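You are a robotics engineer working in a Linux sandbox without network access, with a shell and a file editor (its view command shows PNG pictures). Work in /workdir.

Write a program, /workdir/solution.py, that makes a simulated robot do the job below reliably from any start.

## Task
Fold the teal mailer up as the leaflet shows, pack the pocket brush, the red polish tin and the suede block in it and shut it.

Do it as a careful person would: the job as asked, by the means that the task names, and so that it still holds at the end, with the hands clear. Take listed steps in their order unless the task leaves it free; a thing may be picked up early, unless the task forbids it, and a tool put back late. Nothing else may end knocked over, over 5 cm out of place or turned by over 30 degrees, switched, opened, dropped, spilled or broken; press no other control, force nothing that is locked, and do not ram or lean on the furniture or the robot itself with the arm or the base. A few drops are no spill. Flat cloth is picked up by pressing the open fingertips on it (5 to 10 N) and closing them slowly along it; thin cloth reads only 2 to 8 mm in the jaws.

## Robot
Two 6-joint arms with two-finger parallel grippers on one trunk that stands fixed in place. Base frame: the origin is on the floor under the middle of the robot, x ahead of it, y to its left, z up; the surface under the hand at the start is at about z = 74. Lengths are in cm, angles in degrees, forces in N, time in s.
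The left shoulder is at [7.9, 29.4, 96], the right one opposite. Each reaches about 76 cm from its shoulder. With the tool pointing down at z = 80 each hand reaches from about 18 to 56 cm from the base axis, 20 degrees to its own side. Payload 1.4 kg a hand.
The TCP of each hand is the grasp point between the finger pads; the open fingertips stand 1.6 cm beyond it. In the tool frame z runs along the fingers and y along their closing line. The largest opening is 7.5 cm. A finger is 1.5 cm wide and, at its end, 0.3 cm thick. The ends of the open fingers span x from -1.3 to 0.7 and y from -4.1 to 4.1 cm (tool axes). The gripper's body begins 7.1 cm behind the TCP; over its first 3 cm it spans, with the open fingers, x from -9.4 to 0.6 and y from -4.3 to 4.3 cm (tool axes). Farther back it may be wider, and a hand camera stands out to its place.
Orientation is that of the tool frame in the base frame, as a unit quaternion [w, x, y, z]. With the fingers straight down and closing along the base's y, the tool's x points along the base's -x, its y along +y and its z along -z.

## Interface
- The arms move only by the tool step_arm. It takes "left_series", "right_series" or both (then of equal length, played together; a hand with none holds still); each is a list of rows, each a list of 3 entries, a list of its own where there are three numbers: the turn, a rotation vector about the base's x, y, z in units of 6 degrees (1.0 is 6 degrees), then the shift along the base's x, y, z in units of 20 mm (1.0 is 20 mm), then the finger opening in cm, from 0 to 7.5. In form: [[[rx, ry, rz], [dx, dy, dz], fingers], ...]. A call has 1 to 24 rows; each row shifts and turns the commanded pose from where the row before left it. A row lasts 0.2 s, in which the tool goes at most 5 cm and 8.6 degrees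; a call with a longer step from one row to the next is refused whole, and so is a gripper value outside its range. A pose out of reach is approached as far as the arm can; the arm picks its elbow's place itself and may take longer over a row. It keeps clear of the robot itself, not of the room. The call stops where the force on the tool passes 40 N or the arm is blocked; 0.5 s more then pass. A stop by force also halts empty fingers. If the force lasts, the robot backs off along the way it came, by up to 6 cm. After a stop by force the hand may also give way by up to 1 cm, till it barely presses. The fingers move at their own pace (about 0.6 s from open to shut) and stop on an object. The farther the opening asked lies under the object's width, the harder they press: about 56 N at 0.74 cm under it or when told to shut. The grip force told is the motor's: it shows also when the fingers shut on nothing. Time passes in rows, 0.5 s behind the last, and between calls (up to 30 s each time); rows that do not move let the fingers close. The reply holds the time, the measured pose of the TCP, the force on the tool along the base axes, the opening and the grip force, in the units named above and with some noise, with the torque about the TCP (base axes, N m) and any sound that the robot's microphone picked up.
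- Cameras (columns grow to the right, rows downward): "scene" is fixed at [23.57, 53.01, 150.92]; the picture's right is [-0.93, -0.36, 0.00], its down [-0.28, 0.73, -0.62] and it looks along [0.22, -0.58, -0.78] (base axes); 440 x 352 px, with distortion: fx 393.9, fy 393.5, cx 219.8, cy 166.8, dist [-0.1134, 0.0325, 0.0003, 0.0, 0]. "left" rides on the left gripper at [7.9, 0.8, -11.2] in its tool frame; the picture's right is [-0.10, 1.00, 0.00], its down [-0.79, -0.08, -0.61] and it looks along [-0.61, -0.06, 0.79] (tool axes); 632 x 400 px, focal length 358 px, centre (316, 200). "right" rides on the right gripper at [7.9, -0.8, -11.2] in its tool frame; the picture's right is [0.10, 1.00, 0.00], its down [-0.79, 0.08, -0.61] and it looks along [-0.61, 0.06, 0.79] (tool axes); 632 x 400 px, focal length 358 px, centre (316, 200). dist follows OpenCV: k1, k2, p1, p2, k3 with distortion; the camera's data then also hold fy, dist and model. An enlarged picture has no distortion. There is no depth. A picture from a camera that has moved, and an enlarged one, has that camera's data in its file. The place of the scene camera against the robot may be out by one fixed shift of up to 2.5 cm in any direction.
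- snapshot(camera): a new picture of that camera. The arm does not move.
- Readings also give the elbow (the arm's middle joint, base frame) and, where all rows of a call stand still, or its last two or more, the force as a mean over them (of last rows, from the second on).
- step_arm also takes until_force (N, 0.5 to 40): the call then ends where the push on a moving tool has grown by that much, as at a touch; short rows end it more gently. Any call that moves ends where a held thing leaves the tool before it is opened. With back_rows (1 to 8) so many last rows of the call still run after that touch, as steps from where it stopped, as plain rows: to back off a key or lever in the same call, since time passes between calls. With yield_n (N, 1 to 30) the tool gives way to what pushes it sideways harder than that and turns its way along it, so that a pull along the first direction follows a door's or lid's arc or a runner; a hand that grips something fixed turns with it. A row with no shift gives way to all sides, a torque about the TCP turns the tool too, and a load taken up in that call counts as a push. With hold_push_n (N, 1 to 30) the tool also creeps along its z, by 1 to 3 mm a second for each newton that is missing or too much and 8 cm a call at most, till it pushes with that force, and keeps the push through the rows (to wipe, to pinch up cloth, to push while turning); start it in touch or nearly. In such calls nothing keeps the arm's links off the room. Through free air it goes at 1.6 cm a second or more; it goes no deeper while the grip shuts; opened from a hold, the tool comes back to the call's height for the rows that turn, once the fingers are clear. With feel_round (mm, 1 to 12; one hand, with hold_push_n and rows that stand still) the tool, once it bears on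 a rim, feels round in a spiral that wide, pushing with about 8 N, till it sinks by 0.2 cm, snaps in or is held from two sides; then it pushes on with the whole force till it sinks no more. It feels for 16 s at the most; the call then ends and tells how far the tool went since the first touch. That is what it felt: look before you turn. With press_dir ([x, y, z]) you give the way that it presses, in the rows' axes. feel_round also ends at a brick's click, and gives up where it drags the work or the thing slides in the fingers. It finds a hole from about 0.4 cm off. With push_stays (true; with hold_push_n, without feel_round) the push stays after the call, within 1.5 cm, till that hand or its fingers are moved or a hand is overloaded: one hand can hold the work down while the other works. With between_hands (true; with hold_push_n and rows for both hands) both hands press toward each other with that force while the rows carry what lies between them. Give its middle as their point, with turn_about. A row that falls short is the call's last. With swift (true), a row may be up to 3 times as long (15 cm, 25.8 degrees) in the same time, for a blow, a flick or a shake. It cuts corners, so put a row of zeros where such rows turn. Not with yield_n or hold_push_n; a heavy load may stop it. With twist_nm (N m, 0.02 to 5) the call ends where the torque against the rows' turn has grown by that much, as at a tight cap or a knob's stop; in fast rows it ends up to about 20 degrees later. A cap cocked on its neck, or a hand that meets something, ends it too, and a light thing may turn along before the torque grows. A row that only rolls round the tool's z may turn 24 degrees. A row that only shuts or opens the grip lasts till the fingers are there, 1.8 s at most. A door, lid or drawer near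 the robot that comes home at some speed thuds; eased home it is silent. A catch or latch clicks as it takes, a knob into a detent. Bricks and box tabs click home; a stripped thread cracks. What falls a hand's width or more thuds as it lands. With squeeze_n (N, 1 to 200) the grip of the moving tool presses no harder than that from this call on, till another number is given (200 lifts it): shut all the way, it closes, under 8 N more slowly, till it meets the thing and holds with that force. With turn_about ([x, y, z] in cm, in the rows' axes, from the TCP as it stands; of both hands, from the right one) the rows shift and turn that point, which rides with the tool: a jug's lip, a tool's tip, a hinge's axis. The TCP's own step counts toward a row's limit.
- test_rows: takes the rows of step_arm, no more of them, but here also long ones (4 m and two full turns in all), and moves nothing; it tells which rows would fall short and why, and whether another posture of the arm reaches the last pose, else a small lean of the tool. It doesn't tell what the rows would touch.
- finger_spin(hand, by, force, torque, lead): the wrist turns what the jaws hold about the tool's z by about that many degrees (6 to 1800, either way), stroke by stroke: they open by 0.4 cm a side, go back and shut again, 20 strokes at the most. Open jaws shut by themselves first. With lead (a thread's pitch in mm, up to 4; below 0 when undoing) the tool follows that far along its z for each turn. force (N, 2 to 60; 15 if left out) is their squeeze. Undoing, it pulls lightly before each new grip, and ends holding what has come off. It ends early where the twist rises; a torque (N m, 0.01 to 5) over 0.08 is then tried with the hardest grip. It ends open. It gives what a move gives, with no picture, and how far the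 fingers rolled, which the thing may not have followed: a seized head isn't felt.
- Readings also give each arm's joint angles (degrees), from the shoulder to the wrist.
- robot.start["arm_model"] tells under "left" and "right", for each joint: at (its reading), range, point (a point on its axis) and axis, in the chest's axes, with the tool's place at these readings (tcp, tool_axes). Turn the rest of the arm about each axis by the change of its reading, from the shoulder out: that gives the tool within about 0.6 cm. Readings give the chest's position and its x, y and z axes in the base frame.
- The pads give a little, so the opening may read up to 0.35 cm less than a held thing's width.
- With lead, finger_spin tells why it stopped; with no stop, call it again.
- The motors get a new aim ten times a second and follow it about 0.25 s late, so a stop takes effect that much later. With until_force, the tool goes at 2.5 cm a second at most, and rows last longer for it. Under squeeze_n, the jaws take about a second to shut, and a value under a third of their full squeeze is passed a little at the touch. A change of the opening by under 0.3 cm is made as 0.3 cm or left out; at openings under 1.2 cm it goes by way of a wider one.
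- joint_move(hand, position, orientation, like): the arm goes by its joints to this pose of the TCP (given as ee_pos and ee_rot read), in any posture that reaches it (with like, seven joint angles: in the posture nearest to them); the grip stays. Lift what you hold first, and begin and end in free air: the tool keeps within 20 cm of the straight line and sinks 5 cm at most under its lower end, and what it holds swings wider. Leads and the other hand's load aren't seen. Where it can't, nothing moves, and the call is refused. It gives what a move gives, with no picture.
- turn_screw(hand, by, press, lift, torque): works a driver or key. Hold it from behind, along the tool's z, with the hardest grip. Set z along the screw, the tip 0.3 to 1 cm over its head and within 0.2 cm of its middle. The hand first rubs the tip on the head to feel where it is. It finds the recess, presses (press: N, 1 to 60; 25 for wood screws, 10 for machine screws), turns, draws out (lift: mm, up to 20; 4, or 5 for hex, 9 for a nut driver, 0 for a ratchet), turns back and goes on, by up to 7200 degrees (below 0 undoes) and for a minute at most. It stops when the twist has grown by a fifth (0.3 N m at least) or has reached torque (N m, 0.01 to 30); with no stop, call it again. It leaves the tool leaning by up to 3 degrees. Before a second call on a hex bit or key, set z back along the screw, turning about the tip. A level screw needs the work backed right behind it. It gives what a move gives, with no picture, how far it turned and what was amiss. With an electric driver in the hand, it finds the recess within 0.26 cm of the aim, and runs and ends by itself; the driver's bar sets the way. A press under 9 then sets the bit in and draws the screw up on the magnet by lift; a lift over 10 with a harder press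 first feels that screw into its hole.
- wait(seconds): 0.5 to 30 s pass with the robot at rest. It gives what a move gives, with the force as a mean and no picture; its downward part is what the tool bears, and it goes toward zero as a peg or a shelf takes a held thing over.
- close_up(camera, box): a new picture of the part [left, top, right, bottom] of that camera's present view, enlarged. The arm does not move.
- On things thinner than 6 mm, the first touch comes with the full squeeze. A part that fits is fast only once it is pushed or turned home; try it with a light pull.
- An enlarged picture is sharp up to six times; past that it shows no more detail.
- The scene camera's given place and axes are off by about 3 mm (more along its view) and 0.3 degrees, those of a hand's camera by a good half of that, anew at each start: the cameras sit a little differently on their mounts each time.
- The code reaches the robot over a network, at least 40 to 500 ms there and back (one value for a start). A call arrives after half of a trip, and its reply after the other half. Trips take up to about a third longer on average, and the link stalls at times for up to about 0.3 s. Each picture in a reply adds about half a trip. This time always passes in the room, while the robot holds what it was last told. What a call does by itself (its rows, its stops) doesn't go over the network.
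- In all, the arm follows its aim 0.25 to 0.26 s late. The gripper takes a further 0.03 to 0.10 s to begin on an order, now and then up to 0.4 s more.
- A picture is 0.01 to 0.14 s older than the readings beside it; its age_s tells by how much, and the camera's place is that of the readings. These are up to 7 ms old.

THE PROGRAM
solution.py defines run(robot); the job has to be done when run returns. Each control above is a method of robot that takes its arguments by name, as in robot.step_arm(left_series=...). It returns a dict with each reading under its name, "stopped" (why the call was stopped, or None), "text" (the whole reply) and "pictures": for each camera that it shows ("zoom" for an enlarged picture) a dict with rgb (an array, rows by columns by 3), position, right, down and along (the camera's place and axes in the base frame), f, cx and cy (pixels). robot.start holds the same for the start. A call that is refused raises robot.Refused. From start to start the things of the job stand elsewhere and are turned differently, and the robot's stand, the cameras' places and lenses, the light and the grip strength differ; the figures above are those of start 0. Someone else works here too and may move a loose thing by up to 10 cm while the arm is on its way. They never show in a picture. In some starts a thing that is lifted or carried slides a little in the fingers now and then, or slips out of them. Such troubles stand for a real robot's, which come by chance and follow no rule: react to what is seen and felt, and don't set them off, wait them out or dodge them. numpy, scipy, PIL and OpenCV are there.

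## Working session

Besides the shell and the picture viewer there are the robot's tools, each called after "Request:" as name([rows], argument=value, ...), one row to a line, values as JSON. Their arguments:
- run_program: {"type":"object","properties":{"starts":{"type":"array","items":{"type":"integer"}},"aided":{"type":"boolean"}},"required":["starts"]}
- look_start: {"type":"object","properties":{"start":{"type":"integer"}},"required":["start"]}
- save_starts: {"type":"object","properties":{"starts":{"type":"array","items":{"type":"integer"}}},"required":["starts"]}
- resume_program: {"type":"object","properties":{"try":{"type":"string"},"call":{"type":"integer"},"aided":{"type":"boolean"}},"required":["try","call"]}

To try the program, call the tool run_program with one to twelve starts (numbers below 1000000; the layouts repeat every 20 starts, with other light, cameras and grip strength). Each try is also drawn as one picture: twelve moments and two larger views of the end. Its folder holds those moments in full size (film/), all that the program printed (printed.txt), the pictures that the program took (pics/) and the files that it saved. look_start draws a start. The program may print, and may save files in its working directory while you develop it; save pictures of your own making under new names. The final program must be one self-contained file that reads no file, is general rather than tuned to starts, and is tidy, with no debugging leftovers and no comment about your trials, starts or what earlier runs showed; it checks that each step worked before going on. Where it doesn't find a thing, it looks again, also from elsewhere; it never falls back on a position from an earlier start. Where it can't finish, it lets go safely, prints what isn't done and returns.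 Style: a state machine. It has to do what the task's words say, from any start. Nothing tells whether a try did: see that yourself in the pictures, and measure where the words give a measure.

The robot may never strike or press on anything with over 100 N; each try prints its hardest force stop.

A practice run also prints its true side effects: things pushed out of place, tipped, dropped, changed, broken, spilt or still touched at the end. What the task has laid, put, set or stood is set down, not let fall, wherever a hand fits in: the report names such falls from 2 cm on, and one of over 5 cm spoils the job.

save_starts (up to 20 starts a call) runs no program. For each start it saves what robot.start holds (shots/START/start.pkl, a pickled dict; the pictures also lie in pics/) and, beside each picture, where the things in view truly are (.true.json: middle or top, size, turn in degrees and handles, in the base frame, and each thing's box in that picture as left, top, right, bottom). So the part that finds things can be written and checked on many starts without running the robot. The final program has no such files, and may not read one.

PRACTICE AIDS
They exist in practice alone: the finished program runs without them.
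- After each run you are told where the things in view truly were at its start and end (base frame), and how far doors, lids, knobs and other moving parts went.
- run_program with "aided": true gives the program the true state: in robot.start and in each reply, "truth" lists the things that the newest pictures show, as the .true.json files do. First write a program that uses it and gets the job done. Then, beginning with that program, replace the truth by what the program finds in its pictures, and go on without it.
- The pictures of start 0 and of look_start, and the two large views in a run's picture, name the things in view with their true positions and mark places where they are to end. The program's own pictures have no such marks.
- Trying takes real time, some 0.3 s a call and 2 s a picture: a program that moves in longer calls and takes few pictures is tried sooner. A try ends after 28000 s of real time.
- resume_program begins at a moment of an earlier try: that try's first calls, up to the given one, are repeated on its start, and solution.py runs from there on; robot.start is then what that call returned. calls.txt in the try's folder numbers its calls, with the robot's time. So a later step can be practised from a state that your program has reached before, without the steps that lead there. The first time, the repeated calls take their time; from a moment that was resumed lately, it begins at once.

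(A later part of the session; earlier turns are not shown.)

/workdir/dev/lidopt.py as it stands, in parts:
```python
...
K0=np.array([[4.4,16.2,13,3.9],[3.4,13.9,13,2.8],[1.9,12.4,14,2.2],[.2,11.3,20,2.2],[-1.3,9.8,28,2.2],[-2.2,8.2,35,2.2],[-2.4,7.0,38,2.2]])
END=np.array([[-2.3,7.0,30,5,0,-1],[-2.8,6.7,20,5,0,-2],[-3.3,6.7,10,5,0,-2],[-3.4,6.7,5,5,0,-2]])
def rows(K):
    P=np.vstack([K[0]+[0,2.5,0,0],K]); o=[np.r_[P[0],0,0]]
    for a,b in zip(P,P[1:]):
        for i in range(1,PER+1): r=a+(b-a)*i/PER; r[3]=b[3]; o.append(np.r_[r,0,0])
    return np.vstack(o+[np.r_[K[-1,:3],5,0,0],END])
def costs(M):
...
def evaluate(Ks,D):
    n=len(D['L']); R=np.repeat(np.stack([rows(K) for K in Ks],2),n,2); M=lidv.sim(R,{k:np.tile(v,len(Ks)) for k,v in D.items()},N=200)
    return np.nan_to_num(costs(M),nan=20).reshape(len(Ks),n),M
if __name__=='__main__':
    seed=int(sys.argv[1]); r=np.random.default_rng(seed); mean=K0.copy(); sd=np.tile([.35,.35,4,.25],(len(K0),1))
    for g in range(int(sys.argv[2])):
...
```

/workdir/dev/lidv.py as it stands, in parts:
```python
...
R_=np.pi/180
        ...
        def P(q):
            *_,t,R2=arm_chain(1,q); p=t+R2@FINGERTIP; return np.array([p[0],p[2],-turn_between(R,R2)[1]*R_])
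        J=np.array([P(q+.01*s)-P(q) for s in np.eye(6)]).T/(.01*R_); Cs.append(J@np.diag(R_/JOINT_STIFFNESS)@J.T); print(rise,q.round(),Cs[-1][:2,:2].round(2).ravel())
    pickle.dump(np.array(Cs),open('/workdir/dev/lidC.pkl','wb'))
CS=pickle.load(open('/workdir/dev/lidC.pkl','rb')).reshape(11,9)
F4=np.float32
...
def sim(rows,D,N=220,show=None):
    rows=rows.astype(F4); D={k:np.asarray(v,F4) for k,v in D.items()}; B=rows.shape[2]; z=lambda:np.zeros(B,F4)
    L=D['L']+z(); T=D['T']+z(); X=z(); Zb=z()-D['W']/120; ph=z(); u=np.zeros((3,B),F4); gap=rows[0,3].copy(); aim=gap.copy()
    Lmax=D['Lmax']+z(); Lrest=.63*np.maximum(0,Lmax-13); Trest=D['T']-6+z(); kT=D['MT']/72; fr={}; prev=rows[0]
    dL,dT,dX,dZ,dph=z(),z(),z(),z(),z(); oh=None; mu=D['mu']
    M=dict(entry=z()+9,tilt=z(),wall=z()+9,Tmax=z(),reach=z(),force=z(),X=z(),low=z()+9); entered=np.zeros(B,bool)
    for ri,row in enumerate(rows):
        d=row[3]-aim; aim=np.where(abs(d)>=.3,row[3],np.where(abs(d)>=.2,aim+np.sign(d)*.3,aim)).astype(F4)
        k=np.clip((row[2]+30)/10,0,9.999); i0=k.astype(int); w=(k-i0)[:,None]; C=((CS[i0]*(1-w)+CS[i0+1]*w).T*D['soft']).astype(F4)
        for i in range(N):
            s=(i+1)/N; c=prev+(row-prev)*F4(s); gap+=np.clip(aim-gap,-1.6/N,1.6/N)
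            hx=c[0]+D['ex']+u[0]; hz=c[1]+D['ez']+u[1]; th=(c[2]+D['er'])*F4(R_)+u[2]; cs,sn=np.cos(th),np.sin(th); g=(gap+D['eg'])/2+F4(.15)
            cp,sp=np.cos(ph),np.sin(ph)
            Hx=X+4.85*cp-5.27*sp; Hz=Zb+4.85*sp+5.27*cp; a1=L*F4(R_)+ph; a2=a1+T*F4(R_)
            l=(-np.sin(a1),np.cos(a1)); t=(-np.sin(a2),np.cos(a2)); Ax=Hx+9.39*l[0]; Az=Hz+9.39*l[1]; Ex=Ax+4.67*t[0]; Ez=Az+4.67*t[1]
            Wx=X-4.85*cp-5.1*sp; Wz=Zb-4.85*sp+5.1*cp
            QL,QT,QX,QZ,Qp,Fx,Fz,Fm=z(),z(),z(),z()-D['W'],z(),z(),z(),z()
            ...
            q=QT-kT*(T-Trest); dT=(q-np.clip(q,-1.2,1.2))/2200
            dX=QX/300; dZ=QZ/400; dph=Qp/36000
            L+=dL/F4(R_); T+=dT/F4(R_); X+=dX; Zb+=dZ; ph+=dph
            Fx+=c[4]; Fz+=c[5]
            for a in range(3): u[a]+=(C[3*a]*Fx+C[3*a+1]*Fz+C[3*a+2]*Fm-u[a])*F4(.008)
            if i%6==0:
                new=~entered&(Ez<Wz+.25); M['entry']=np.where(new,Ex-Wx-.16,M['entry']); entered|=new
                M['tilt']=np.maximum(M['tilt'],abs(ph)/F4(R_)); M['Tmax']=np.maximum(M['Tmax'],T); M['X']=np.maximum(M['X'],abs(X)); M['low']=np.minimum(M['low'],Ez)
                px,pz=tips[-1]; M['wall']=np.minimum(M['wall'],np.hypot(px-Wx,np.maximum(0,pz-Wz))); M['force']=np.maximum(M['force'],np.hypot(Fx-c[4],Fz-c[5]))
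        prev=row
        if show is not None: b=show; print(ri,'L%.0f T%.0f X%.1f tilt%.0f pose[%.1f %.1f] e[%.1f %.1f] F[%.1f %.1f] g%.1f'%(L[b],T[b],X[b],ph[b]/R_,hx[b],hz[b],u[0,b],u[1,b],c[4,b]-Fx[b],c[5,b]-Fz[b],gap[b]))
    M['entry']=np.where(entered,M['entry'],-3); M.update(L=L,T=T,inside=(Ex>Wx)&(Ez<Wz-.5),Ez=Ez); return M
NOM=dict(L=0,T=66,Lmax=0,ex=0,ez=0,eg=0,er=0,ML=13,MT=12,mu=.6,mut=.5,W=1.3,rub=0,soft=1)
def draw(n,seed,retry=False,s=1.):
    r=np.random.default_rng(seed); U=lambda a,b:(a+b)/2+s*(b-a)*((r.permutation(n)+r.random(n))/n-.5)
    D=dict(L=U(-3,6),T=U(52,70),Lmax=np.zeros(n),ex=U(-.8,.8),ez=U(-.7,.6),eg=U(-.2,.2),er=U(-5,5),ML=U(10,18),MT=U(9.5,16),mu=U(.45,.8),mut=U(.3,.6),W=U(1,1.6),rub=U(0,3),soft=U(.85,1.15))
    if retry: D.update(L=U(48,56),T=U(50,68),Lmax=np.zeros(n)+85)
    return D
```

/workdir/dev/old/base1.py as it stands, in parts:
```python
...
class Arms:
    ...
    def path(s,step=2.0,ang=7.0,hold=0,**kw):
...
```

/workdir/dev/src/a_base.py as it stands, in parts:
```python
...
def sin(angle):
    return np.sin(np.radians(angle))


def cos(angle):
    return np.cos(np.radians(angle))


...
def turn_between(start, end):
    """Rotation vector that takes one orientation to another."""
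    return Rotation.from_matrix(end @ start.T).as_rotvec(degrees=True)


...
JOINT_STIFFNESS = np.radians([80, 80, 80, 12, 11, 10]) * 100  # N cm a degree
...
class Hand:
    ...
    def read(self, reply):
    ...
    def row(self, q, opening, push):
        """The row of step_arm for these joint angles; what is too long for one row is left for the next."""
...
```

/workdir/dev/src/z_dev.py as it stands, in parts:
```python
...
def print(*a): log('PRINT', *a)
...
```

```bash
cd /workdir && cat dev/src/e_find.py
```

```text
# ---------------------------------------------------------------- finding the blank, calibrating the arms

BLANK_SPREADS = {'x': 4.0, 'y': 4.0, 'z': 2.0, 'heading': 8.0, 'roll': 4.0, 'pitch': 4.0}
ERROR_SPREADS = np.array([1, 1, 1, 3, 3, 3, 1, 0.3, 0.3, 0.5, 0.5, 0.5, 0.15, 0.15, 0.15])
SIGHTING_SLACK = np.array([0.1, 0.1, 0.08, 0.15, 0.15, 0.15])

# How the flat blank seemed to lie (values as in BLANK_SPREADS) to a camera believed to be at eye and axes.
Sighting = namedtuple('Sighting', 'camera q eye axes values weights')


def flat_fit(picture, blank):
    """The blank as this one picture shows it, with the information on its pose, or None."""
    blank = aligned(picture, aligned(picture, blank, (-9, -6, -3, 0, 3, 6, 9)), (0,))
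    blank, information = refined([picture], blank, BLANK_SPREADS, (24, 16, 10, 6, 4, 3))
    length, share = match([picture], blank)
    return (blank, information) if length > 25 and share > 0.75 else None


def find_blank(pictures):
    """The flat blank, wherever it lies in the pictures, or None."""
    def largest_patch(picture):
        _, _, sizes, middles = cv2.connectedComponentsWithStats(np.uint8(picture.teal))
        return max(zip(sizes[1:, cv2.CC_STAT_AREA], map(tuple, middles[1:])), default=(0, (0, 0)))

    found = []
    for picture in sorted(pictures, key=largest_patch)[-4:]:
        x, y, _ = picture.ground(np.array(largest_patch(picture)[1]))
        guesses = [Mailer({'x': x - 4 * cos(heading), 'y': y - 4 * sin(heading), 'heading': heading})
                   for heading in range(0, 360, 30)]
        for turns in ((-10, 0, 10), (-5, 0, 5), (-5, 0, 5)):
            guesses = [aligned(picture, guess, turns) for guess in guesses]
        for guess in sorted(guesses, key=lambda guess: agreement(picture, guess))[-3:]:
            fit = flat_fit(picture, guess)
            if fit:
                found.append((match([picture], fit[0])[0], {name: fit[0][name] for name in ('x', 'y', 'heading')}))
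    return Mailer(max(found, key=lambda entry: entry[0])[1]) if found else None


def sightings(pictures, blank):
    found = []
    for picture in pictures:
        fit = flat_fit(picture, blank)
        if fit:
            spread = np.linalg.inv(fit[1]) + np.diag(SIGHTING_SLACK ** 2)
            found.append(Sighting(picture.camera, picture.q, picture.eye, picture.axes,
                                  np.array([fit[0][name] for name in BLANK_SPREADS]),
                                  np.linalg.inv(np.linalg.cholesky(spread))))
    return found


def calibrate(hands, series):
    """Sets the hands' errors from series of sightings, each of the blank lying still.

    Returns the blank of the last series and the share of its sightings that agree.
    """
    def miss(sighting, errors, blank):
        eye, axes = sighting.camera.pose_at(sighting.q, errors)
        carry = sighting.axes @ axes.T
        place = sighting.eye + carry @ (np.array([*blank[:2], TABLE]) - eye) - TABLE * Z
        R = carry @ turn(blank[2] * Z)
        roll, pitch = np.degrees([-R[1, 2], R[0, 2]])
        off = np.array([*place, bearing((turn([-roll, -pitch, 0]) @ R)[:, 0]), roll, pitch]) - sighting.values
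        off[3] = wrapped(off[3])
        return sighting.weights @ off

    def misses(values):
        errors = dict(zip(hands, values[:30].reshape(2, 15)))
        return np.array([miss(sighting, errors[sighting.camera.hand], blank)
                         for group, blank in zip(series, values[30:].reshape(-1, 3)) for sighting in group])

    values = np.concatenate([hand.errors for hand in hands] + [group[0].values[[0, 1, 3]] for group in series])
    trust = 1.0
    for _ in range(4):
        values = least_squares(lambda v: np.append(misses(v) * trust, v[:30] / np.tile(ERROR_SPREADS, 2)), values,
                               method='lm', ftol=1e-3).x
        sizes = np.linalg.norm(misses(values), axis=1, keepdims=True)
        trust = 1 / np.sqrt(1 + (sizes / 4) ** 2)
    for hand, errors in zip(hands, values[:30].reshape(2, 15)):
        hand.errors = errors
    return Mailer(dict(zip(('x', 'y', 'heading'), values[-3:]))), (sizes[-len(series[-1]):] < 6).mean()


# ---------------------------------------------------------------- the things to pack, and the table

def closed(mask):
    return cv2.morphologyEx(np.uint8(mask), cv2.MORPH_CLOSE, np.ones((7, 7)))


def covered_share(row_sums, pixels):
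    """Mean of an image within the hull of the pixels, from the image's running sums along its rows."""
    corners = hull(pixels)
    steps = np.roll(corners, -1, axis=0) - corners
    rows = corners[:, 1].min() + np.ptp(corners[:, 1]) * np.linspace(0.02, 0.98, 25)
    shares = (rows[:, None] - corners[:, 1]) / (steps[:, 1] + 1e-6)
    crossings = np.where(abs(shares - 0.5) <= 0.501, corners[:, 0] + shares * steps[:, 0], np.nan)
    left, right = np.nanmin(crossings, axis=1), np.nanmax(crossings, axis=1)
    before, after = (map_coordinates(row_sums, [rows + 1, x + 0.5], order=1, mode='nearest') for x in (left, right))
    return (after - before).sum() / (right - left).sum()


class Thing:
    """A thing to pack. Its own x runs along its length; its place is its middle."""

    def __init__(self, name, size, rounding, colour, coloured_size, top_share=(1, 1)):
        self.name, self.size, self.colour = name, np.array(size), colour
        self.round = size[0] == size[1]
        self.corners = np.array([(np.sign(cos(angle)) * (size[0] / 2 - rounding) + rounding * cos(angle),
                                  np.sign(sin(angle)) * (size[1] / 2 - rounding) + rounding * sin(angle), z)
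                                 for angle in np.arange(7.5, 360, 15) for z in (-size[2] / 2, size[2] / 2)])
        self.corners[1::2, :2] *= top_share
        self.coloured = self.corners * coloured_size / size + (size[2] - coloured_size[2]) / 2 * Z
        self.surface = np.vstack([self.corners, self.corners[::3] * [0.4, 1, 1]])
        self.pose = None

    def lying(self, x, y, heading, height=0.0):
        return np.array([x, y, TABLE + height + self.size[2] / 2]), turn(heading * Z)

    def points(self, pose=None):
        place, R = pose or self.pose
        return place + self.surface @ R.T

    def shows_in(self, pictures, mailer):
        return np.mean([self.judge(picture, mailer)(self.pose) for picture in pictures]) > 0.3

    def judge(self, picture, mailer=None, place=None):
        """A function that tells how much of the thing the picture confirms at a pose (1 is all of it)."""
        hidden = picture.screened(mailer, self.pose[0] if place is None else place) if mailer else picture.hidden
        masks = closed(getattr(picture, self.colour)), closed(~(picture.wood | picture.teal | picture.hidden))
        sums = [np.pad(np.cumsum((2.0 * mask - 1) * ~hidden, axis=1), ((1, 1), (1, 0))) for mask in masks]

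        def score(pose):
            return np.mean([covered_share(row_sums, picture.pixels(pose[0] + points @ pose[1].T))
                            for row_sums, points in zip(sums, (self.coloured, self.corners))])
        return score

    def fitted(self, judges, pose, shifts, axis):
        """The best score and pose near this one, shifted along the given directions and turned about the axis."""
        def varied(amounts):
            return pose[0] + amounts[1:] @ np.array(shifts), turn(15 * amounts[0] * axis) @ pose[1]

        def cost(amounts):
            return 0.002 * amounts @ amounts - sum(judge(varied(amounts)) for judge in judges)

        count = len(shifts) + 1
        best = minimize(cost, np.zeros(count), method='Nelder-Mead', options={
            'initial_simplex': 0.6 * np.eye(count + 1, count, -1), 'xatol': 0.02, 'fatol': 1e-3})
        return -best.fun, varied(best.x)

    def spotted(self, picture, judge):
        """Poses on the table at which the picture clearly shows the thing."""
        patches = cv2.morphologyEx(np.uint8(getattr(picture, self.colour)), cv2.MORPH_OPEN, np.ones((3, 3)))
        _, labels, sizes, middles = cv2.connectedComponentsWithStats(closed(patches))
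        for label in np.nonzero(sizes[1:, cv2.CC_STAT_AREA] > 60)[0] + 1:
            place = picture.ground(middles[label], 0.7 * self.size[2])
            area = sizes[label, cv2.CC_STAT_AREA] * ((place - picture.eye) @ picture.axes[:, 2]
                                                     / picture.camera.focal) ** 2
            if not (0.15 < area / self.size[:2].prod() < 2.5 and 12 < place[0] < 85 and abs(place[1]) < 65):
                continue
            guess = max((self.lying(*place[:2], heading) for heading in range(0, 180, 15)), key=judge)
            score, pose = self.fitted([judge], guess, (X, Y), Z)
            if score > 0.45 and self.stands_out(picture, pose):
                yield pose

    def stands_out(self, picture, pose):
        """Whether it is mostly table or card that shows round the pose."""
        corners = hull(picture.pixels(pose[0] + (self.corners * (1 + 2.4 / self.size)) @ pose[1].T))
        ring = np.vstack([np.linspace(a, b, int(np.linalg.norm(b - a)) + 1)
                          for a, b in zip(corners, np.roll(corners, -1, axis=0))])
        return sampled(picture.wood | picture.teal, ring).sum() > 0.7 * sampled(~picture.hidden, ring).sum()

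    def find(self, pictures, table):
        """The thing's pose on the table, or None where the pictures do not show it."""
        judges = [self.judge(picture) for picture in pictures]
        poses = [pose for picture, judge in zip(pictures, judges) for pose in self.spotted(picture, judge)
                 if table.margin(pose[0][None]) > 0]
        if not poses:
            return None
        pose = max(poses, key=lambda pose: sum(max(judge(pose), -0.3) for judge in judges))
        clear = [judge for judge in judges if judge(pose) > 0.3]
        return self.fitted(clear, pose, (X, Y), Z)[1]


def things_to_pack():
    return [Thing('pocket brush', (8.0, 2.8, 2.0), 0.9, 'dark', (8.0, 2.8, 2.0), (0.84, 0.62)),
            Thing('red polish tin', (5.4, 5.4, 1.8), 2.7, 'red', (5.4, 5.4, 0.7)),
            Thing('suede block', (6.2, 2.4, 1.8), 0.2, 'yellow', (4.0, 2.4, 1.8))]


class Table:
    """Where the table's top is known to be bare but for loose things, in cells of a centimetre."""

    CORNER, CELLS = np.array([0, -80]), (100, 160)

    def __init__(self, pictures, mailer):
        cells = np.dstack([*(np.indices(self.CELLS) + self.CORNER[:, None, None]), np.full(self.CELLS, TABLE)])
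        wood, seen = np.zeros((2, *self.CELLS))
        for picture in pictures:
            pixels, ahead = picture.pixels(cells), (cells - picture.eye) @ picture.axes[:, 2] > 5
            wood += sampled(picture.wood, pixels) & ahead
            seen += sampled(~picture.hidden, pixels) & ahead
        bare = np.uint8(wood > 0.35 * seen)
        for outline in mailer.outlines():
            fill(bare, (outline[:, :2] - self.CORNER)[:, ::-1])
        bare = ~grown(~grown(cv2.medianBlur(bare, 3), 5), 5)
        walls = np.where(abs(cells[..., 1]) < 43, ~bare & (cells[..., 0] > 50), distance_transform_edt(~bare) > 10)
        self.to_edge = distance_transform_edt(bare) - 0.5
        self.to_walls = distance_transform_edt(~walls) - distance_transform_edt(walls)

    def look_up(self, distances, points):
        return map_coordinates(distances, (points[:, :2] - self.CORNER).T, order=1, mode='nearest')

    def margin(self, points):
        """How far the points lie within the bare top."""
        return self.look_up(self.to_edge, points).min()

    def room(self, balls):
        """Room to whatever stands behind or beside the bare top, such as the leaflet. Takes bare points too."""
        return (self.look_up(self.to_walls, balls) - (balls[:, 3] if balls.shape[1] > 3 else 0)).min()
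```

```bash
cd /workdir && cat > /tmp/t2.py <<'E'
import sys; sys.path.insert(0,'/workdir/dev'); from lidopt import *
for seed in sys.argv[1:]:
    K=pickle.load(open('/tmp/lid%s.pkl'%seed,'rb'))
    for s in (1,.6):
        D=lidv.draw(300,77,s=s); c,M=evaluate([K],D)
        print(seed,s,'cost %.2f in %.2f'%(c.mean(),M['inside'].mean()),' '.join('%s%s'%(k,np.percentile(M[k],[5,50,95])) for k in ('entry','tilt','X','Tmax','reach','wall','low','force','L')))
        if s==1: print('   ',' '.join('%s %.2f'%(k,np.corrcoef(D[k],M['inside'])[0,1]) for k in D if D[k].std()))
lidv.sim(rows(K)[:,:,None],lidv.NOM,N=200,show=0)
E
python3 /tmp/t2.py 1 2
```

```text
1 1 cost 1.02 in 0.88 entry[0.4 2.  3.3] tilt[0.3 0.5 1. ] X[0.  0.1 0.5] Tmax[117.8 129.5 145. ] reach[2.5 3.  3.4] wall[0.  0.4 0.9] low[2.6 3.3 4.1] force[ 5.7  7.6 17.4] L[63.7 71.4 76.8]
    L -0.03 T -0.07 ex -0.17 ez -0.30 eg -0.09 er 0.14 ML -0.37 MT 0.22 mu 0.10 mut -0.03 W -0.01 rub 0.05 soft -0.07
1 0.6 cost 0.61 in 0.98 entry[1.1 2.1 2.9] tilt[0.3 0.5 0.7] X[0.  0.1 0.3] Tmax[123.  129.5 139.4] reach[2.6 2.9 3.2] wall[0.  0.3 0.6] low[2.8 3.2 3.7] force[ 6.1  7.5 20.8] L[66.4 71.3 75.6]
2 1 cost 0.96 in 0.88 entry[0.6 1.9 3.1] tilt[0.3 0.5 0.9] X[0.  0.1 0.7] Tmax[121.2 130.8 143.5] reach[2.4 2.8 3.4] wall[0.  0.4 1. ] low[2.4 3.2 4.1] force[ 4.8  7.5 17.8] L[64.  72.2 78.4]
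    L -0.04 T -0.08 ex -0.17 ez -0.23 eg -0.13 er 0.13 ML -0.37 MT 0.18 mu 0.07 mut 0.01 W 0.01 rub 0.00 soft -0.16
2 0.6 cost 0.57 in 0.99 entry[1.1 1.9 2.6] tilt[0.4 0.5 0.7] X[0.  0.1 0.4] Tmax[124.7 130.  136.2] reach[2.5 2.8 3. ] wall[0.  0.3 0.6] low[2.6 3.  3.6] force[ 5.5  7.1 18.9] L[67.2 72.6 77.1]
0 L0 T66 X0.0 tilt0 pose[4.2 18.1] e[0.0 0.0] F[0.0 0.0] g3.7
1 L0 T66 X0.0 tilt0 pose[4.2 17.3] e[0.0 0.0] F[0.0 0.0] g3.7
2 L0 T66 X0.0 tilt0 pose[4.2 16.4] e[0.0 0.0] F[0.0 0.0] g3.7
3 L0 T70 X0.0 tilt-0 pose[4.2 15.9] e[0.0 0.3] F[0.3 -1.7] g3.7
4 L1 T79 X0.0 tilt-0 pose[4.0 15.4] e[0.0 0.6] F[0.4 -2.3] g4.0
5 L2 T91 X0.0 tilt-0 pose[3.8 14.8] e[0.1 0.8] F[0.5 -2.9] g4.0
6 L4 T102 X0.0 tilt-0 pose[3.6 14.2] e[0.1 1.0] F[0.6 -3.5] g4.0
7 L4 T110 X0.0 tilt-0 pose[3.4 13.8] e[0.1 1.2] F[0.7 -3.8] g3.4
8 L6 T116 X0.0 tilt-0 pose[3.3 13.5] e[0.3 1.4] F[0.7 -4.3] g3.4
9 L7 T122 X0.0 tilt-0 pose[3.2 13.2] e[0.5 1.6] F[0.8 -4.9] g3.4
10 L8 T128 X0.0 tilt-0 pose[2.8 13.0] e[0.5 1.7] F[0.8 -4.9] g2.3
11 L11 T130 X0.0 tilt-0 pose[2.5 12.9] e[0.8 1.9] F[0.8 -5.3] g2.3
12 L13 T131 X0.0 tilt-0 pose[2.2 12.7] e[1.0 2.1] F[0.8 -5.6] g2.3
13 L18 T131 X0.0 tilt-0 pose[1.6 12.5] e[1.2 2.4] F[0.9 -5.9] g2.3
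14 L23 T131 X0.0 tilt-0 pose[0.9 12.1] e[1.3 2.5] F[1.1 -5.7] g2.3
15 L31 T129 X0.0 tilt-0 pose[0.0 11.5] e[1.2 2.4] F[1.4 -5.3] g2.3
16 L38 T130 X0.0 tilt-0 pose[-0.7 10.7] e[1.1 2.4] F[2.2 -4.6] g1.9
17 L45 T127 X0.0 tilt-0 pose[-1.4 10.1] e[1.2 2.4] F[1.3 -4.9] g1.9
18 L53 T123 X0.0 tilt-0 pose[-2.1 9.3] e[1.1 2.3] F[1.0 -4.2] g1.9
19 L61 T127 X0.0 tilt-0 pose[-2.6 8.5] e[0.9 2.1] F[1.7 -4.2] g1.4
20 L68 T122 X0.0 tilt-0 pose[-3.0 7.7] e[0.7 1.8] F[1.8 -3.8] g1.4
21 L75 T117 X0.0 tilt-0 pose[-3.4 6.9] e[0.6 1.6] F[1.4 -3.2] g1.4
22 L76 T99 X0.0 tilt0 pose[-3.6 6.3] e[0.4 1.0] F[0.4 -1.3] g3.0
23 L73 T100 X0.0 tilt-0 pose[-2.5 6.8] e[-0.2 -0.2] F[0.7 -0.1] g4.6
24 L72 T101 X0.0 tilt0 pose[-3.0 6.4] e[-0.2 -0.3] F[0.2 -2.0] g5.0
25 L72 T101 X-0.0 tilt0 pose[-3.2 6.8] e[0.1 0.1] F[-0.2 -2.4] g5.0
26 L72 T101 X0.0 tilt0 pose[-3.2 7.0] e[0.2 0.3] F[0.1 -2.8] g5.0
```

```bash
cd /workdir && rm dev/lidC.pkl && python3 - <<'E'
s=open('dev/lidv.py').read()
s=s.replace("np.array([p[0],p[2],-turn_between(R,R2)[1]*R_])","np.array([p[0],p[2],-turn_between(R,R2)[1]*R_,p[1]])")
s=s.replace("Cs.append(J@np.diag(R_/JOINT_STIFFNESS)@J.T); print(rise,q.round(),Cs[-1][:2,:2].round(2).ravel())","C=J@np.diag(R_/JOINT_STIFFNESS)@J.T; Cs.append([C[:3,:3],np.outer(C[3,:3],C[3,:3])/C[3,3]]); print(rise,C[:2,:2].round(2).ravel(),(Cs[-1][0]-Cs[-1][1])[:2,:2].round(2).ravel())")
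s=s.replace(".reshape(11,9)",".reshape(11,18)").replace("C=((CS[i0]*(1-w)+CS[i0+1]*w).T*D['soft']).astype(F4)","C=(CS[i0]*(1-w)+CS[i0+1]*w).T; C=((C[:9]-D['grip']*C[9:])*D['soft']).astype(F4)")
s=s.replace("rub=0,soft=1)","rub=0,soft=1,grip=.5)").replace("soft=U(.85,1.15))","soft=U(.85,1.15),grip=U(0,1))").replace("ez=U(-.7,.6)","ez=U(-.9,.4)").replace("W=U(1,1.6)","W=U(.6,1.5)").replace("ML=U(10,18)","ML=U(10,17)").replace("ex=U(-.8,.8)","ex=U(-.7,.7)")
s=s.replace("M['wall']=np.minimum(M['wall'],np.hypot(px-Wx,np.maximum(0,pz-Wz)))","M['wall']=np.minimum(M['wall'],np.hypot(px-Wx,np.maximum(0,pz-Wz))+9*(row[3]>4.9))")
open('dev/lidv.py','w').write(s)
s=open('dev/lidopt.py').read()
s=s.replace("mean=K0.copy();","mean=pickle.load(open('/tmp/lid%d.pkl'%(seed-2),'rb'));")
s=s.replace("return np.vstack(o+[np.r_[K[-1,:3],5,0,0],END])","return np.vstack(o+[o[-1],END])")
s=s.replace("END=np.array([[-2.3,7.0,30,5,0,-1],","END=np.array([[-3.2,6.3,30,5,0,-1],").replace("[-2.8,6.7,20,5,0,-2]","[-3.3,6.6,20,5,0,-2]")
open('dev/lidopt.py','w').write(s)
E
python3 -c "import sys; sys.path.insert(0,'dev'); import lidv" | tail -8 | head -6; export OMP_NUM_THREADS=1; (timeout 560 python3 dev/lidopt.py 3 80 > /tmp/o1.txt &  timeout 560 python3 dev/lidopt.py 4 80 > /tmp/o2.txt; wait); for f in /tmp/o1.txt /tmp/o2.txt; do awk 'NR%16==1 || /\[/' $f; done; python3 /tmp/t2.py 3 4 | head -6
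```

```text
0 [0.69 0.17 0.17 0.36] [0.69 0.16 0.16 0.32]
10 [0.66 0.26 0.26 0.41] [0.66 0.24 0.24 0.35]
20 [0.6  0.32 0.32 0.48] [0.6  0.31 0.31 0.39]
30 [0.52 0.36 0.36 0.55] [0.52 0.35 0.35 0.45]
40 [0.42 0.36 0.36 0.61] [0.42 0.37 0.37 0.51]
50 [0.33 0.33 0.33 0.66] [0.33 0.35 0.35 0.56]
0 0.73 0.73 in 0.96
16 0.94 0.51 in 0.89
32 0.40 0.40 in 1.00
48 0.44 0.44 in 1.00
64 0.51 0.45 in 0.96
[[ 3.8 16.1 10.7  3.1]
 [ 3.4 14.3 11.2  3.8]
 [ 2.6 12.6 14.3  4.1]
 [ 1.2 10.9 19.6  2.6]
 [-0.7  9.4 26.8  2.2]
 [-2.7  7.7 37.3  2.3]
 [-4.1  5.6 44.6  1.7]]
0 0.62 0.62 in 1.00
16 0.84 0.57 in 0.96
32 0.56 0.53 in 0.93
48 0.34 0.28 in 1.00
64 0.35 0.32 in 1.00
[[ 4.1 16.2  1.1  3.7]
 [ 3.8 13.7  3.7  4.3]
 [ 3.  12.   9.3  3.5]
 [ 1.  10.9 17.2  2.3]
 [-1.1  9.6 27.5  2.3]
 [-2.8  7.8 38.6  2.2]
 [-4.2  5.6 44.4  1.7]]
3 1 cost 0.37 in 0.98 entry[0.8 2.1 3. ] tilt[0.4 0.6 1.2] X[0.  0.1 0.4] Tmax[120.2 131.7 143.2] reach[2.6 3.  3.5] wall[1.  1.6 2.5] low[2.2 3.2 4.3] force[ 5.6  7.3 11. ] L[66.6 73.9 80.2]
    L -0.05 T -0.03 ex -0.18 ez -0.05 eg -0.14 er 0.04 ML -0.19 MT 0.11 mu 0.13 mut -0.00 W 0.01 rub -0.10 soft -0.09 grip 0.09
3 0.6 cost 0.08 in 1.00 entry[1.3 2.1 2.7] tilt[0.4 0.5 0.7] X[0.  0.1 0.2] Tmax[124.5 131.  138.6] reach[2.7 2.9 3.3] wall[1.2 1.6 2. ] low[2.6 3.2 3.8] force[6.  7.1 8.9] L[69.8 73.7 77.6]
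4 1 cost 0.27 in 1.00 entry[0.9 2.  2.9] tilt[0.4 0.6 1.8] X[0.  0.1 0.5] Tmax[120.3 130.3 140.6] reach[2.6 3.  3.4] wall[0.9 1.5 2.2] low[2.1 3.  3.9] force[ 4.4  6.6 13.6] L[68.9 74.8 80.8]
    L nan T nan ex nan ez nan eg nan er nan ML nan MT nan mu nan mut nan W nan rub nan soft nan grip nan
4 0.6 cost 0.07 in 1.00 entry[1.3 1.9 2.5] tilt[0.4 0.5 0.9] X[0.  0.1 0.3] Tmax[123.8 128.7 135. ] reach[2.7 2.9 3.1] wall[1.  1.4 1.9] low[2.5 3.  3.6] force[ 5.1  6.5 11.6] L[71.5 74.9 78.3]
numpy/lib/_function_base_impl.py:3065: RuntimeWarning: invalid value encountered in divide
  c /= stddev[:, None]
numpy/lib/_function_base_impl.py:3066: RuntimeWarning: invalid value encountered in divide
  c /= stddev[None, :]
```

```bash
cd /workdir && cat dev/src/g_prepare.py; grep -vE "STATE" runs/092_start35/log.txt | awk '$1>55 && $1<100' | cut -c1-190; grep -vE "STATE" runs/092_start50/log.txt | awk '$1>75 && $1<110' | cut -c1-190
```

```text
# ---------------------------------------------------------------- getting ready

# Poses (x, y, z, lean) of the left hand from which the table is searched; the right hand mirrors them.
SEARCH_POSES = ((30, 15, 97, 0), (42, 17, 100, -15), (44, 39, 99, -15), (33, 41, 96, 0))
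# Leans (ahead, outward) and camera sides (ahead, outward) that put the wrist through the postures it will work in.
TRIAL_VIEWS = (((-10, 25), (0, 1)), ((-25, 0), (0, 1)), ((0, 10), (0, 1)), ((-5, 5), (-1, 0)), ((-25, 10), (-1, 0)),
               ((-10, 25), (-1, 0)), ((0, 48), (-1, 0)), ((-10, 55), (0, -1)))
PRESS_SPOTS = [vec(a, b * side, 0) for a, b in ((7.5, 0), (7.5, 6), (-7.5, 3), (-7.5, 6.5), (7, 10), (-7, 10), (0, 10.7),
                                                (0, 16.2), (13, 0), (13, 6), (15.5, 9), (18, 4))
               for side in ((1, -1) if b else (1,))]
SHOVE_PRESS = 16

Press = namedtuple('Press', 'spot R lean balls')


def search_table(bench):
    """Pictures of the whole table."""
    pictures = []
    for x, y, z, lean in SEARCH_POSES:
        poses = {hand: (vec(x, y * side, z), leaning(lean, 0, -X)) for side, hand in bench.hands.items()}
        if bench.mailer:
            for hand, pose in poses.items():
                bench.travel(hand, *pose, OPEN)
        else:
            bench.body.play({hand: hand.swing([hand.joints_for(*pose)], OPEN) for hand, pose in poses.items()})
        pictures += [bench.picture(hand) for hand in poses]
    return pictures


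def trial_pictures(bench, hand):
    """Pictures of the flat blank from many postures of the arm."""
    pictures, out = [], hand.side * Y
    bench.home(bench.other(hand))
    for (ahead, outward), (camera_ahead, camera_out) in TRIAL_VIEWS:
        R = leaning(ahead, outward * hand.side, camera_ahead * X + camera_out * out)
        pose = bench.viewpoint(hand, bench.mailer.at(4 * X), R, 35)
        if pose and (bench.table or arm_balls(hand, hand.joints_for(*pose), OPEN)[:, 0].max() < 54):
            bench.travel(hand, *pose, OPEN)
            pictures.append(bench.picture(hand))
    return pictures


def calibrate_on_blank(bench, pictures):
    """Calibrates both arms on the flat blank and finds the things; adds its own pictures to the given ones."""
    for hand in bench.hands.values():
        pictures += trial_pictures(bench, hand)
    series = sightings(pictures, bench.mailer)
    if len(series) < 4:
        raise Setback('the blank is not seen well enough')
    bench.mailer, agreeing = calibrate(list(bench.hands.values()), bench.series + [series])
    if agreeing < 0.85:
        raise Setback('the blank did not lie still')
    bench.series.append(series)
    for picture in pictures:
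        picture.develop()
    bench.table = bench.table or Table(pictures, bench.mailer)
    for thing in bench.things:
        thing.pose = thing.find(pictures, bench.table) or thing.pose


def survey(bench):
    bench.mailer = None
    pictures = search_table(bench)
    for camera in bench.cameras.values():
        camera.adjust([picture for picture in pictures if picture.camera is camera])
    for picture in pictures:
        picture.develop()
    bench.mailer = find_blank(pictures)
    if not bench.mailer:
        raise Setback('the flat mailer is not in sight')
    calibrate_on_blank(bench, pictures)
    bench.lid_side = LEFT if wrapped(bench.mailer['heading']) > 0 else RIGHT


def sideways_goal(bench):
    """The blank lying crosswise, so that one arm has the lid on its side and the other the front wall."""
    return Mailer({'x': 35.5, 'y': -4 * bench.lid_side, 'heading': 92 * bench.lid_side})


def steps_to(mailer, goal):
    return {'x': goal['x'] - mailer['x'], 'y': goal['y'] - mailer['y'],
            'heading': wrapped(goal['heading'] - mailer['heading'])}


def on_the_way(mailer, steps, count):
    return [mailer.moved({name: step * share for name, step in steps.items()}) for share in np.linspace(0, 1, count)]


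def lies_sideways(bench, slack=1.0):
    steps = steps_to(bench.mailer, sideways_goal(bench))
    return abs(steps['heading']) < 5 * slack and np.hypot(steps['x'], steps['y']) < 1.5 * slack


def presses(bench, hand, way):
    """How the hand can press on the blank and stay with it all the way."""
    found, obstacles = [], (NO_POINTS, NO_POINTS, bench.obstacles(hand)[2])
    for spot, angle, lean in itertools.product(PRESS_SPOTS, range(0, 360, 45), (18, 36)):
        R = slanted(level(angle), lean, level(angle))
        spot = spot + (CARD + lowest_corner(R)) * Z
        poses = [(mailer.at(spot), mailer.axes @ R) for mailer in way]
        if any(place[0] < 29 or unit(shoulder(hand.side) - place) @ axes[:, 0] < -0.1 for place, axes in poses):
            continue
        poses += [(place - 7 * axes[:, 2], axes) for place, axes in (poses[0], poses[-1])]
        angles = [hand.joints_for(*pose) for pose in poses]
        if any(q is None or joint_room(q) < 6 for q in angles):
            continue
        rooms = np.min([bench.rooms(hand, q, 0, obstacles) for q in angles], axis=0)
        if rooms[[2, 3, 5]].min() > 2:
            found.append(Press(spot, R, lean, [arm_balls(hand, q, 0) for q in angles]))
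    return found


def plan_shove(bench):
    """The steps by which to shove the blank now, and a press for both hands or for one."""
    steps = steps_to(bench.mailer, sideways_goal(bench))
    steps['heading'] = 1.1 * steps['heading'] + np.clip(steps['heading'], -3, 3)
    hands = list(bench.hands.values())
    wanted = min(1.5, bench.table.room(bench.mailer.points()) - 0.5)
    for shift, twist in ((1, 1), (0.6, 0.6), (1, 0.3), (0.3, 0.3), (1, 0), (0.4, 0)):
        stroke = {'x': steps['x'] * shift, 'y': steps['y'] * shift, 'heading': steps['heading'] * twist}
        if min(bench.table.room(mailer.points()) for mailer in on_the_way(bench.mailer, stroke, 10)) < wanted:
            continue
        way = on_the_way(bench.mailer, stroke, 4)
        pairs = [(min(np.linalg.norm(a.spot - b.spot), 24) - (a.lean + b.lean) / 12, a, b)
                 for a, b in itertools.product(*(presses(bench, hand, way) for hand in hands))]
        for _, a, b in sorted(pairs, key=lambda pair: -pair[0]):
            if np.linalg.norm(a.spot - b.spot) > 12 and min(map(room_between, a.balls, b.balls)) > 3:
                return stroke, dict(zip(hands, (a, b)))
    hand = bench.nearer_hand()
    pull = vec(steps['x'], steps['y'], 0) * min(1, 12 / np.hypot(steps['x'], steps['y']))
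    stroke = {'x': pull[0], 'y': pull[1]}
    options = presses(bench, hand, on_the_way(bench.mailer, stroke, 3))
    if not options:
        raise Setback('the blank is out of reach')
    return stroke, {hand: max(options, key=lambda press: bench.mailer.axes @ (press.spot - 3 * X) @ pull)}


def shove_blank(bench):
    """Presses on the blank and slides it toward where it is to lie."""
    stroke, plan = plan_shove(bench)
    for hand in bench.hands.values():
        if hand is not next(iter(plan)):
            bench.home(hand)
    for hand, press in plan.items():
        bench.fly(hand, press.spot - 7 * press.R[:, 2], press.R, 0)
        bench.take_hold(hand, 'floor', lift_off)
    bench.holds.clear()
    bench.body.play({hand: hand.line([bench.placed(hand, Stop(press.spot + 0.5 * Z))], 2)
                     for hand, press in plan.items()})
    count = min(17, int(max(abs(stroke.get('heading', 0)) / 4, np.hypot(stroke['x'], stroke['y']))) + 3)  # in one call
    way, ways, down = on_the_way(bench.mailer, stroke, count), {}, -SHOVE_PRESS * Z
    for hand, press in plan.items():
        places = [mailer.at(press.spot) for mailer in way]
        drags = [SHOVE_PRESS / 3 * step / max(0.2, np.linalg.norm(step)) for step in np.diff(places, axis=0)]
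        angles = [hand.joints_near(place, mailer.axes @ press.R, hand.aim) for place, mailer in zip(places, way)]
        ways[hand] = ([(angles[0], 0, down * share) for share in (0.3, 0.6, 1, 1)]
                      + [(q, 0, down + drag) for q, drag in zip(angles, drags[:1] + drags)]
                      + [(angles[-1], 0, down * share) for share in (1, 0.5, 0)])
    bench.body.play(ways)
    bench.mailer = on_the_way(bench.mailer, stroke, 6)[4]
    bench.body.play({hand: hand.line([Stop(hand.goal[0] + Z), Stop(hand.goal[0] + Z - 6 * hand.goal[1][:, 2])], 2)
                     for hand in plan})
58 NOTE {'head pan, tilt': [1.4, 66.1]}
59 NOTE {'head pan, tilt': [1.4, 66.1]}
62 NOTE {'head pan, tilt': [1.4, 66.1]}
63 NOTE {'head pan, tilt': [1.4, 66.1]}
66 NOTE {'head pan, tilt': [1.4, 66.1]}
67 NOTE {'head pan, tilt': [1.4, 66.1]}
69  locate brush[41.7 41 1.8]d[0.8 0.3 1.8] tin[40.6 -27.8 5.3]d[0.5 -0.2 0 ] block?
69 SETBACK the suede block is not in sight ['advance', 'clear_way', 'locate']
70 NOTE {'head pan, tilt': [1.4, 66.1]}
71 NOTE {'head pan, tilt': [1.4, 66.1]}
72 NOTE {'head pan, tilt': [1.4, 66.1]}
74 NOTE {'head pan, tilt': [1.4, 66.1]}
75  saw recover:10/check [29.2 16.1 22.9] d[0.4 -0.1 -0.1]  m164/1.00 0.0s
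76 NOTE {'head pan, tilt': [1.4, 66.1]}
77 NOTE {'head pan, tilt': [1.4, 66.1]}
80 NOTE {'head pan, tilt': [1.4, 66.1]}
81 NOTE {'head pan, tilt': [1.4, 66.1]}
84 NOTE {'head pan, tilt': [1.4, 66.1]}
85 NOTE {'head pan, tilt': [1.4, 66.1]}
88 NOTE {'head pan, tilt': [1.4, 66.1]}
89 NOTE {'head pan, tilt': [1.4, 66.1]}
91  locate brush[41.7 41 1.8]d[0.8 0.3 1.8] tin[40.6 -27.8 5.3]d[0.5 -0.2 0 ] block?
91 SETBACK the suede block is not in sight ['advance', 'clear_way', 'locate']
92 NOTE {'head pan, tilt': [1.4, 66.1]}
93 NOTE {'head pan, tilt': [1.4, 66.1]}
94 NOTE {'head pan, tilt': [1.4, 66.1]}
96 NOTE {'head pan, tilt': [1.4, 66.1]}
97  saw recover:10/check [29.2 16.1 22.9] d[0.4 -0.1 -0.1]  m168/1.00 0.0s
98 NOTE {'head pan, tilt': [1.4, 66.1]}
99 NOTE {'head pan, tilt': [1.4, 66.1]}
91  locate brush[60.3 29.1 149.2]d[0.6 -0.9 -0.8] tin[60.9 -32.9 9.7]d[-0.1 -0.9 0 ] block[64.9 -4.7 112.9]d[0.8 -0.7 0.9]
91 SETBACK the suede block is not in sight ['advance', 'clear_way', 'locate']
99  saw recover:10/check [44.7 -6.7 15.5] d[0.1 -0.6 -0.5]  m187/0.98 0.0s
101  locate brush[60.3 29.1 149.2]d[0.6 -0.9 -0.8] tin[60.9 -32.9 9.7]d[-0.1 -0.9 0 ] block[64.9 -4.6 111.9]d[0.8 -0.6 -0.1]
101  pick suede block right cost 2.2 lean 46 out -158 open 7.5
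```

```bash
cd /workdir; cat > /tmp/t3.py <<'E'
import sys; sys.path.insert(0,'/workdir/dev'); from lidopt import *
K=np.array([(4.0,16.2,6,3.7),(3.7,13.8,7,4.3),(2.9,12.1,11,3.5),(1.0,10.9,18,2.3),(-1.0,9.5,27,2.3),(-2.8,7.8,38,2.3),(-4.2,5.6,44,1.7)])
def leant(K,L0,sh,rs):
    K=K.copy()
    for k,s in zip(K,sh):
        a=np.radians(L0*s); d=k[:2]-[4.85,5.27]; k[:2]=[4.85+d[0]*np.cos(a)-d[1]*np.sin(a),5.27+d[0]*np.sin(a)+d[1]*np.cos(a)]; k[2]+=rs*L0*s
    return K
for L0,sh,rs in ((0,[0]*7,0),(12,[0]*7,0),(12,[1,1,.8,.5,.2,0,0],.5),(12,[1,1,1,.7,.4,.2,0],1),(25,[1,1,.8,.5,.2,0,0],.5),(25,[1,1,1,.7,.4,.2,0],1),(25,[1,1,1,.7,.4,.2,0],.5)):
    D=lidv.draw(200,78); D['L']=D['L']-1.5*(L0>0)+L0; D['Lmax']+=(L0/.63+10)*(L0>0); c,M=evaluate([leant(K,L0,sh,rs)],D)
    print(L0,sh,rs,'cost %.2f in %.2f'%(c.mean(),M['inside'].mean()),' '.join('%s%s'%(k,np.percentile(M[k],[5,50,95])) for k in ('entry','tilt','X','Tmax')))
E
python3 /tmp/t3.py; sed -n 1,75p dev/src/i_pack.py
```

```text
0 [0, 0, 0, 0, 0, 0, 0] 0 cost 0.38 in 0.99 entry[0.7 1.9 3. ] tilt[0.4 0.6 1.4] X[0.  0.1 0.4] Tmax[119.7 129.3 142.5]
12 [0, 0, 0, 0, 0, 0, 0] 0 cost 2.52 in 0.71 entry[-2.9  0.9  2.7] tilt[0.7 1.7 5.8] X[0.1 0.2 1.6] Tmax[ 58.4 116.5 137.3]
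12 [1, 1, 0.8, 0.5, 0.2, 0, 0] 0.5 cost 0.45 in 0.97 entry[0.7 2.1 3. ] tilt[0.4 0.7 2.6] X[0.  0.1 0.6] Tmax[118.1 130.2 142.2]
12 [1, 1, 1, 0.7, 0.4, 0.2, 0] 1 cost 0.61 in 0.97 entry[0.4 2.1 3.1] tilt[0.4 0.8 2.9] X[0.  0.1 0.7] Tmax[119.  130.3 143.2]
25 [1, 1, 0.8, 0.5, 0.2, 0, 0] 0.5 cost 1.82 in 0.80 entry[-1.5  1.3  2.7] tilt[0.5 2.2 5.9] X[0.1 0.9 2.2] Tmax[100.7 120.4 137.3]
25 [1, 1, 1, 0.7, 0.4, 0.2, 0] 1 cost 3.35 in 0.62 entry[-2.   0.3  2.6] tilt[0.5 2.3 6.7] X[0.1 1.3 3.8] Tmax[ 99.5 117.5 134.9]
25 [1, 1, 1, 0.7, 0.4, 0.2, 0] 0.5 cost 1.68 in 0.83 entry[-0.9  1.1  2.8] tilt[0.5 1.8 4.8] X[0.1 0.8 2.2] Tmax[101.7 121.1 137.9]


# ---------------------------------------------------------------- handling the things

GRIP_HEIGHT, GRIP_SQUEEZE = 0.85, 20
PACKING_LEAN = 38  # takes the fingers over the front wall and keeps the gripper off the upright lid
WORK_AREAS = ((0, 58, 28), (37, 55, 35))  # from x, to x, half width
# Room that a grasp must have and should have to card, things, stand, table and what stands behind it.
LEAST_ROOMS, GOOD_ROOMS = np.array([-0.7, 0.7, 1.0, 0.4, -3.0]), np.array([1.5, 1.8, 2.5, 0.4, 2.0])

# held is the pose that the thing will have in the hand's frame.
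Grasp = namedtuple('Grasp', 'cost hand place R lean width opening held')


def way_out(R):
    return unit(Z - R[:, 2])


def awkwardness(bench, hand, place, R, opening, obstacles):
    """How hard it is for the hand to come down to this pose; infinite where it cannot."""
    angles = [hand.joints_for(place + distance * way_out(R), R) for distance in (0, 3, 8)]
    if any(q is None or joint_room(q) < 1 for q in angles):
        return np.inf
    rooms = np.min([bench.rooms(hand, q, opening, obstacles)[1:] for q in angles], axis=0)
    lack = np.maximum(0, GOOD_ROOMS - rooms) * [1, 2, 1, 1, 0.5]
    return lack @ lack + max(0, 1 - min(map(joint_room, angles)) / 15) if (rooms > LEAST_ROOMS).all() else np.inf


def grasps(bench, thing, pose, leans, skews=(0,), rolls=(0,), lengthwise=False):
    """The ways to grip the thing at this pose, the best first."""
    sides = range(0, 360, 20) if thing.round else range(0, 360, 90 if lengthwise and thing.size[0] < 6.5 else 180)
    found, obstacles, boxed = [], bench.surroundings(thing), in_box(bench, pose[0])
    place = pose[0] + (GRIP_HEIGHT - thing.size[2] / 2) * Z
    for hand, side, skew, lean, roll in itertools.product(bench.hands.values(), sides, (0,) if thing.round else skews,
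                                                          leans, rolls):
        out, width = pose[1] @ level(side), thing.size[0 if side % 180 else 1]
        square = slanted(out, lean, out)
        R = turn(skew * Z) @ turn(roll * out) @ square
        for spare in (1.8, 1.1) if boxed else (2.8, 1.6):
            opening = min(OPEN, width + spare + abs(skew) / 30)
            grip = place + max(0, lowest_corner(R, opening) + 0.25 - GRIP_HEIGHT) * Z
            if boxed and not all(in_box(bench, grip + way * (opening / 2 + 0.7) * R[:, 1]) for way in (1, -1)):
                continue
            cost = (awkwardness(bench, hand, grip, R, opening, obstacles) + abs(skew) / 15 + abs(roll) / 6
                    + abs(lean - leans[0]) / 25 + 1.5 / (opening - width))
            if cost < np.inf:
                held = square.T @ (pose[0] - grip), square.T @ pose[1]
                found.append(Grasp(cost, hand, grip, R, lean, width, opening, held))
    return sorted(found, key=lambda grasp: grasp.cost)


def packing_grasp(bench, thing, pose):
    leans, boxed = (PACKING_LEAN, PACKING_LEAN - 3, PACKING_LEAN + 3), in_box(bench, pose[0])
    options = grasps(bench, thing, pose, leans, *(((0,), (0, -10, 10)) if boxed else ((0, -12, 12),)))
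    return options[0] if options and options[0].cost < (14 if boxed else 4) else None


def in_box(bench, place):
    return (abs(bench.mailer.own(place)[:2]) < [4.9, 7.9]).all() and bench.mailer['front'] > 45


def locate(bench, thing):
    """Looks for the thing where it was, then round about there, then all over the table; returns a close picture."""
    def view(distance):
        hands = sorted(bench.hands.values(), key=lambda hand: -hand.side * thing.pose[0][1])
        views = (bench.views(hand, thing.pose[0], distance, (10, 50, 90), (10, 25, 35)) for hand in hands)
        return list(itertools.islice(itertools.chain.from_iterable(views), 1))

    for _ in range(3):
        pictures = view(27) if thing.pose else []
        pose = thing.find(pictures, bench.table)
        if pose and np.linalg.norm(pose[0] - thing.pose[0]) < 5:
            thing.pose = pose
            return pictures
        pose = pose or thing.pose and thing.find(view(42), bench.table)
```

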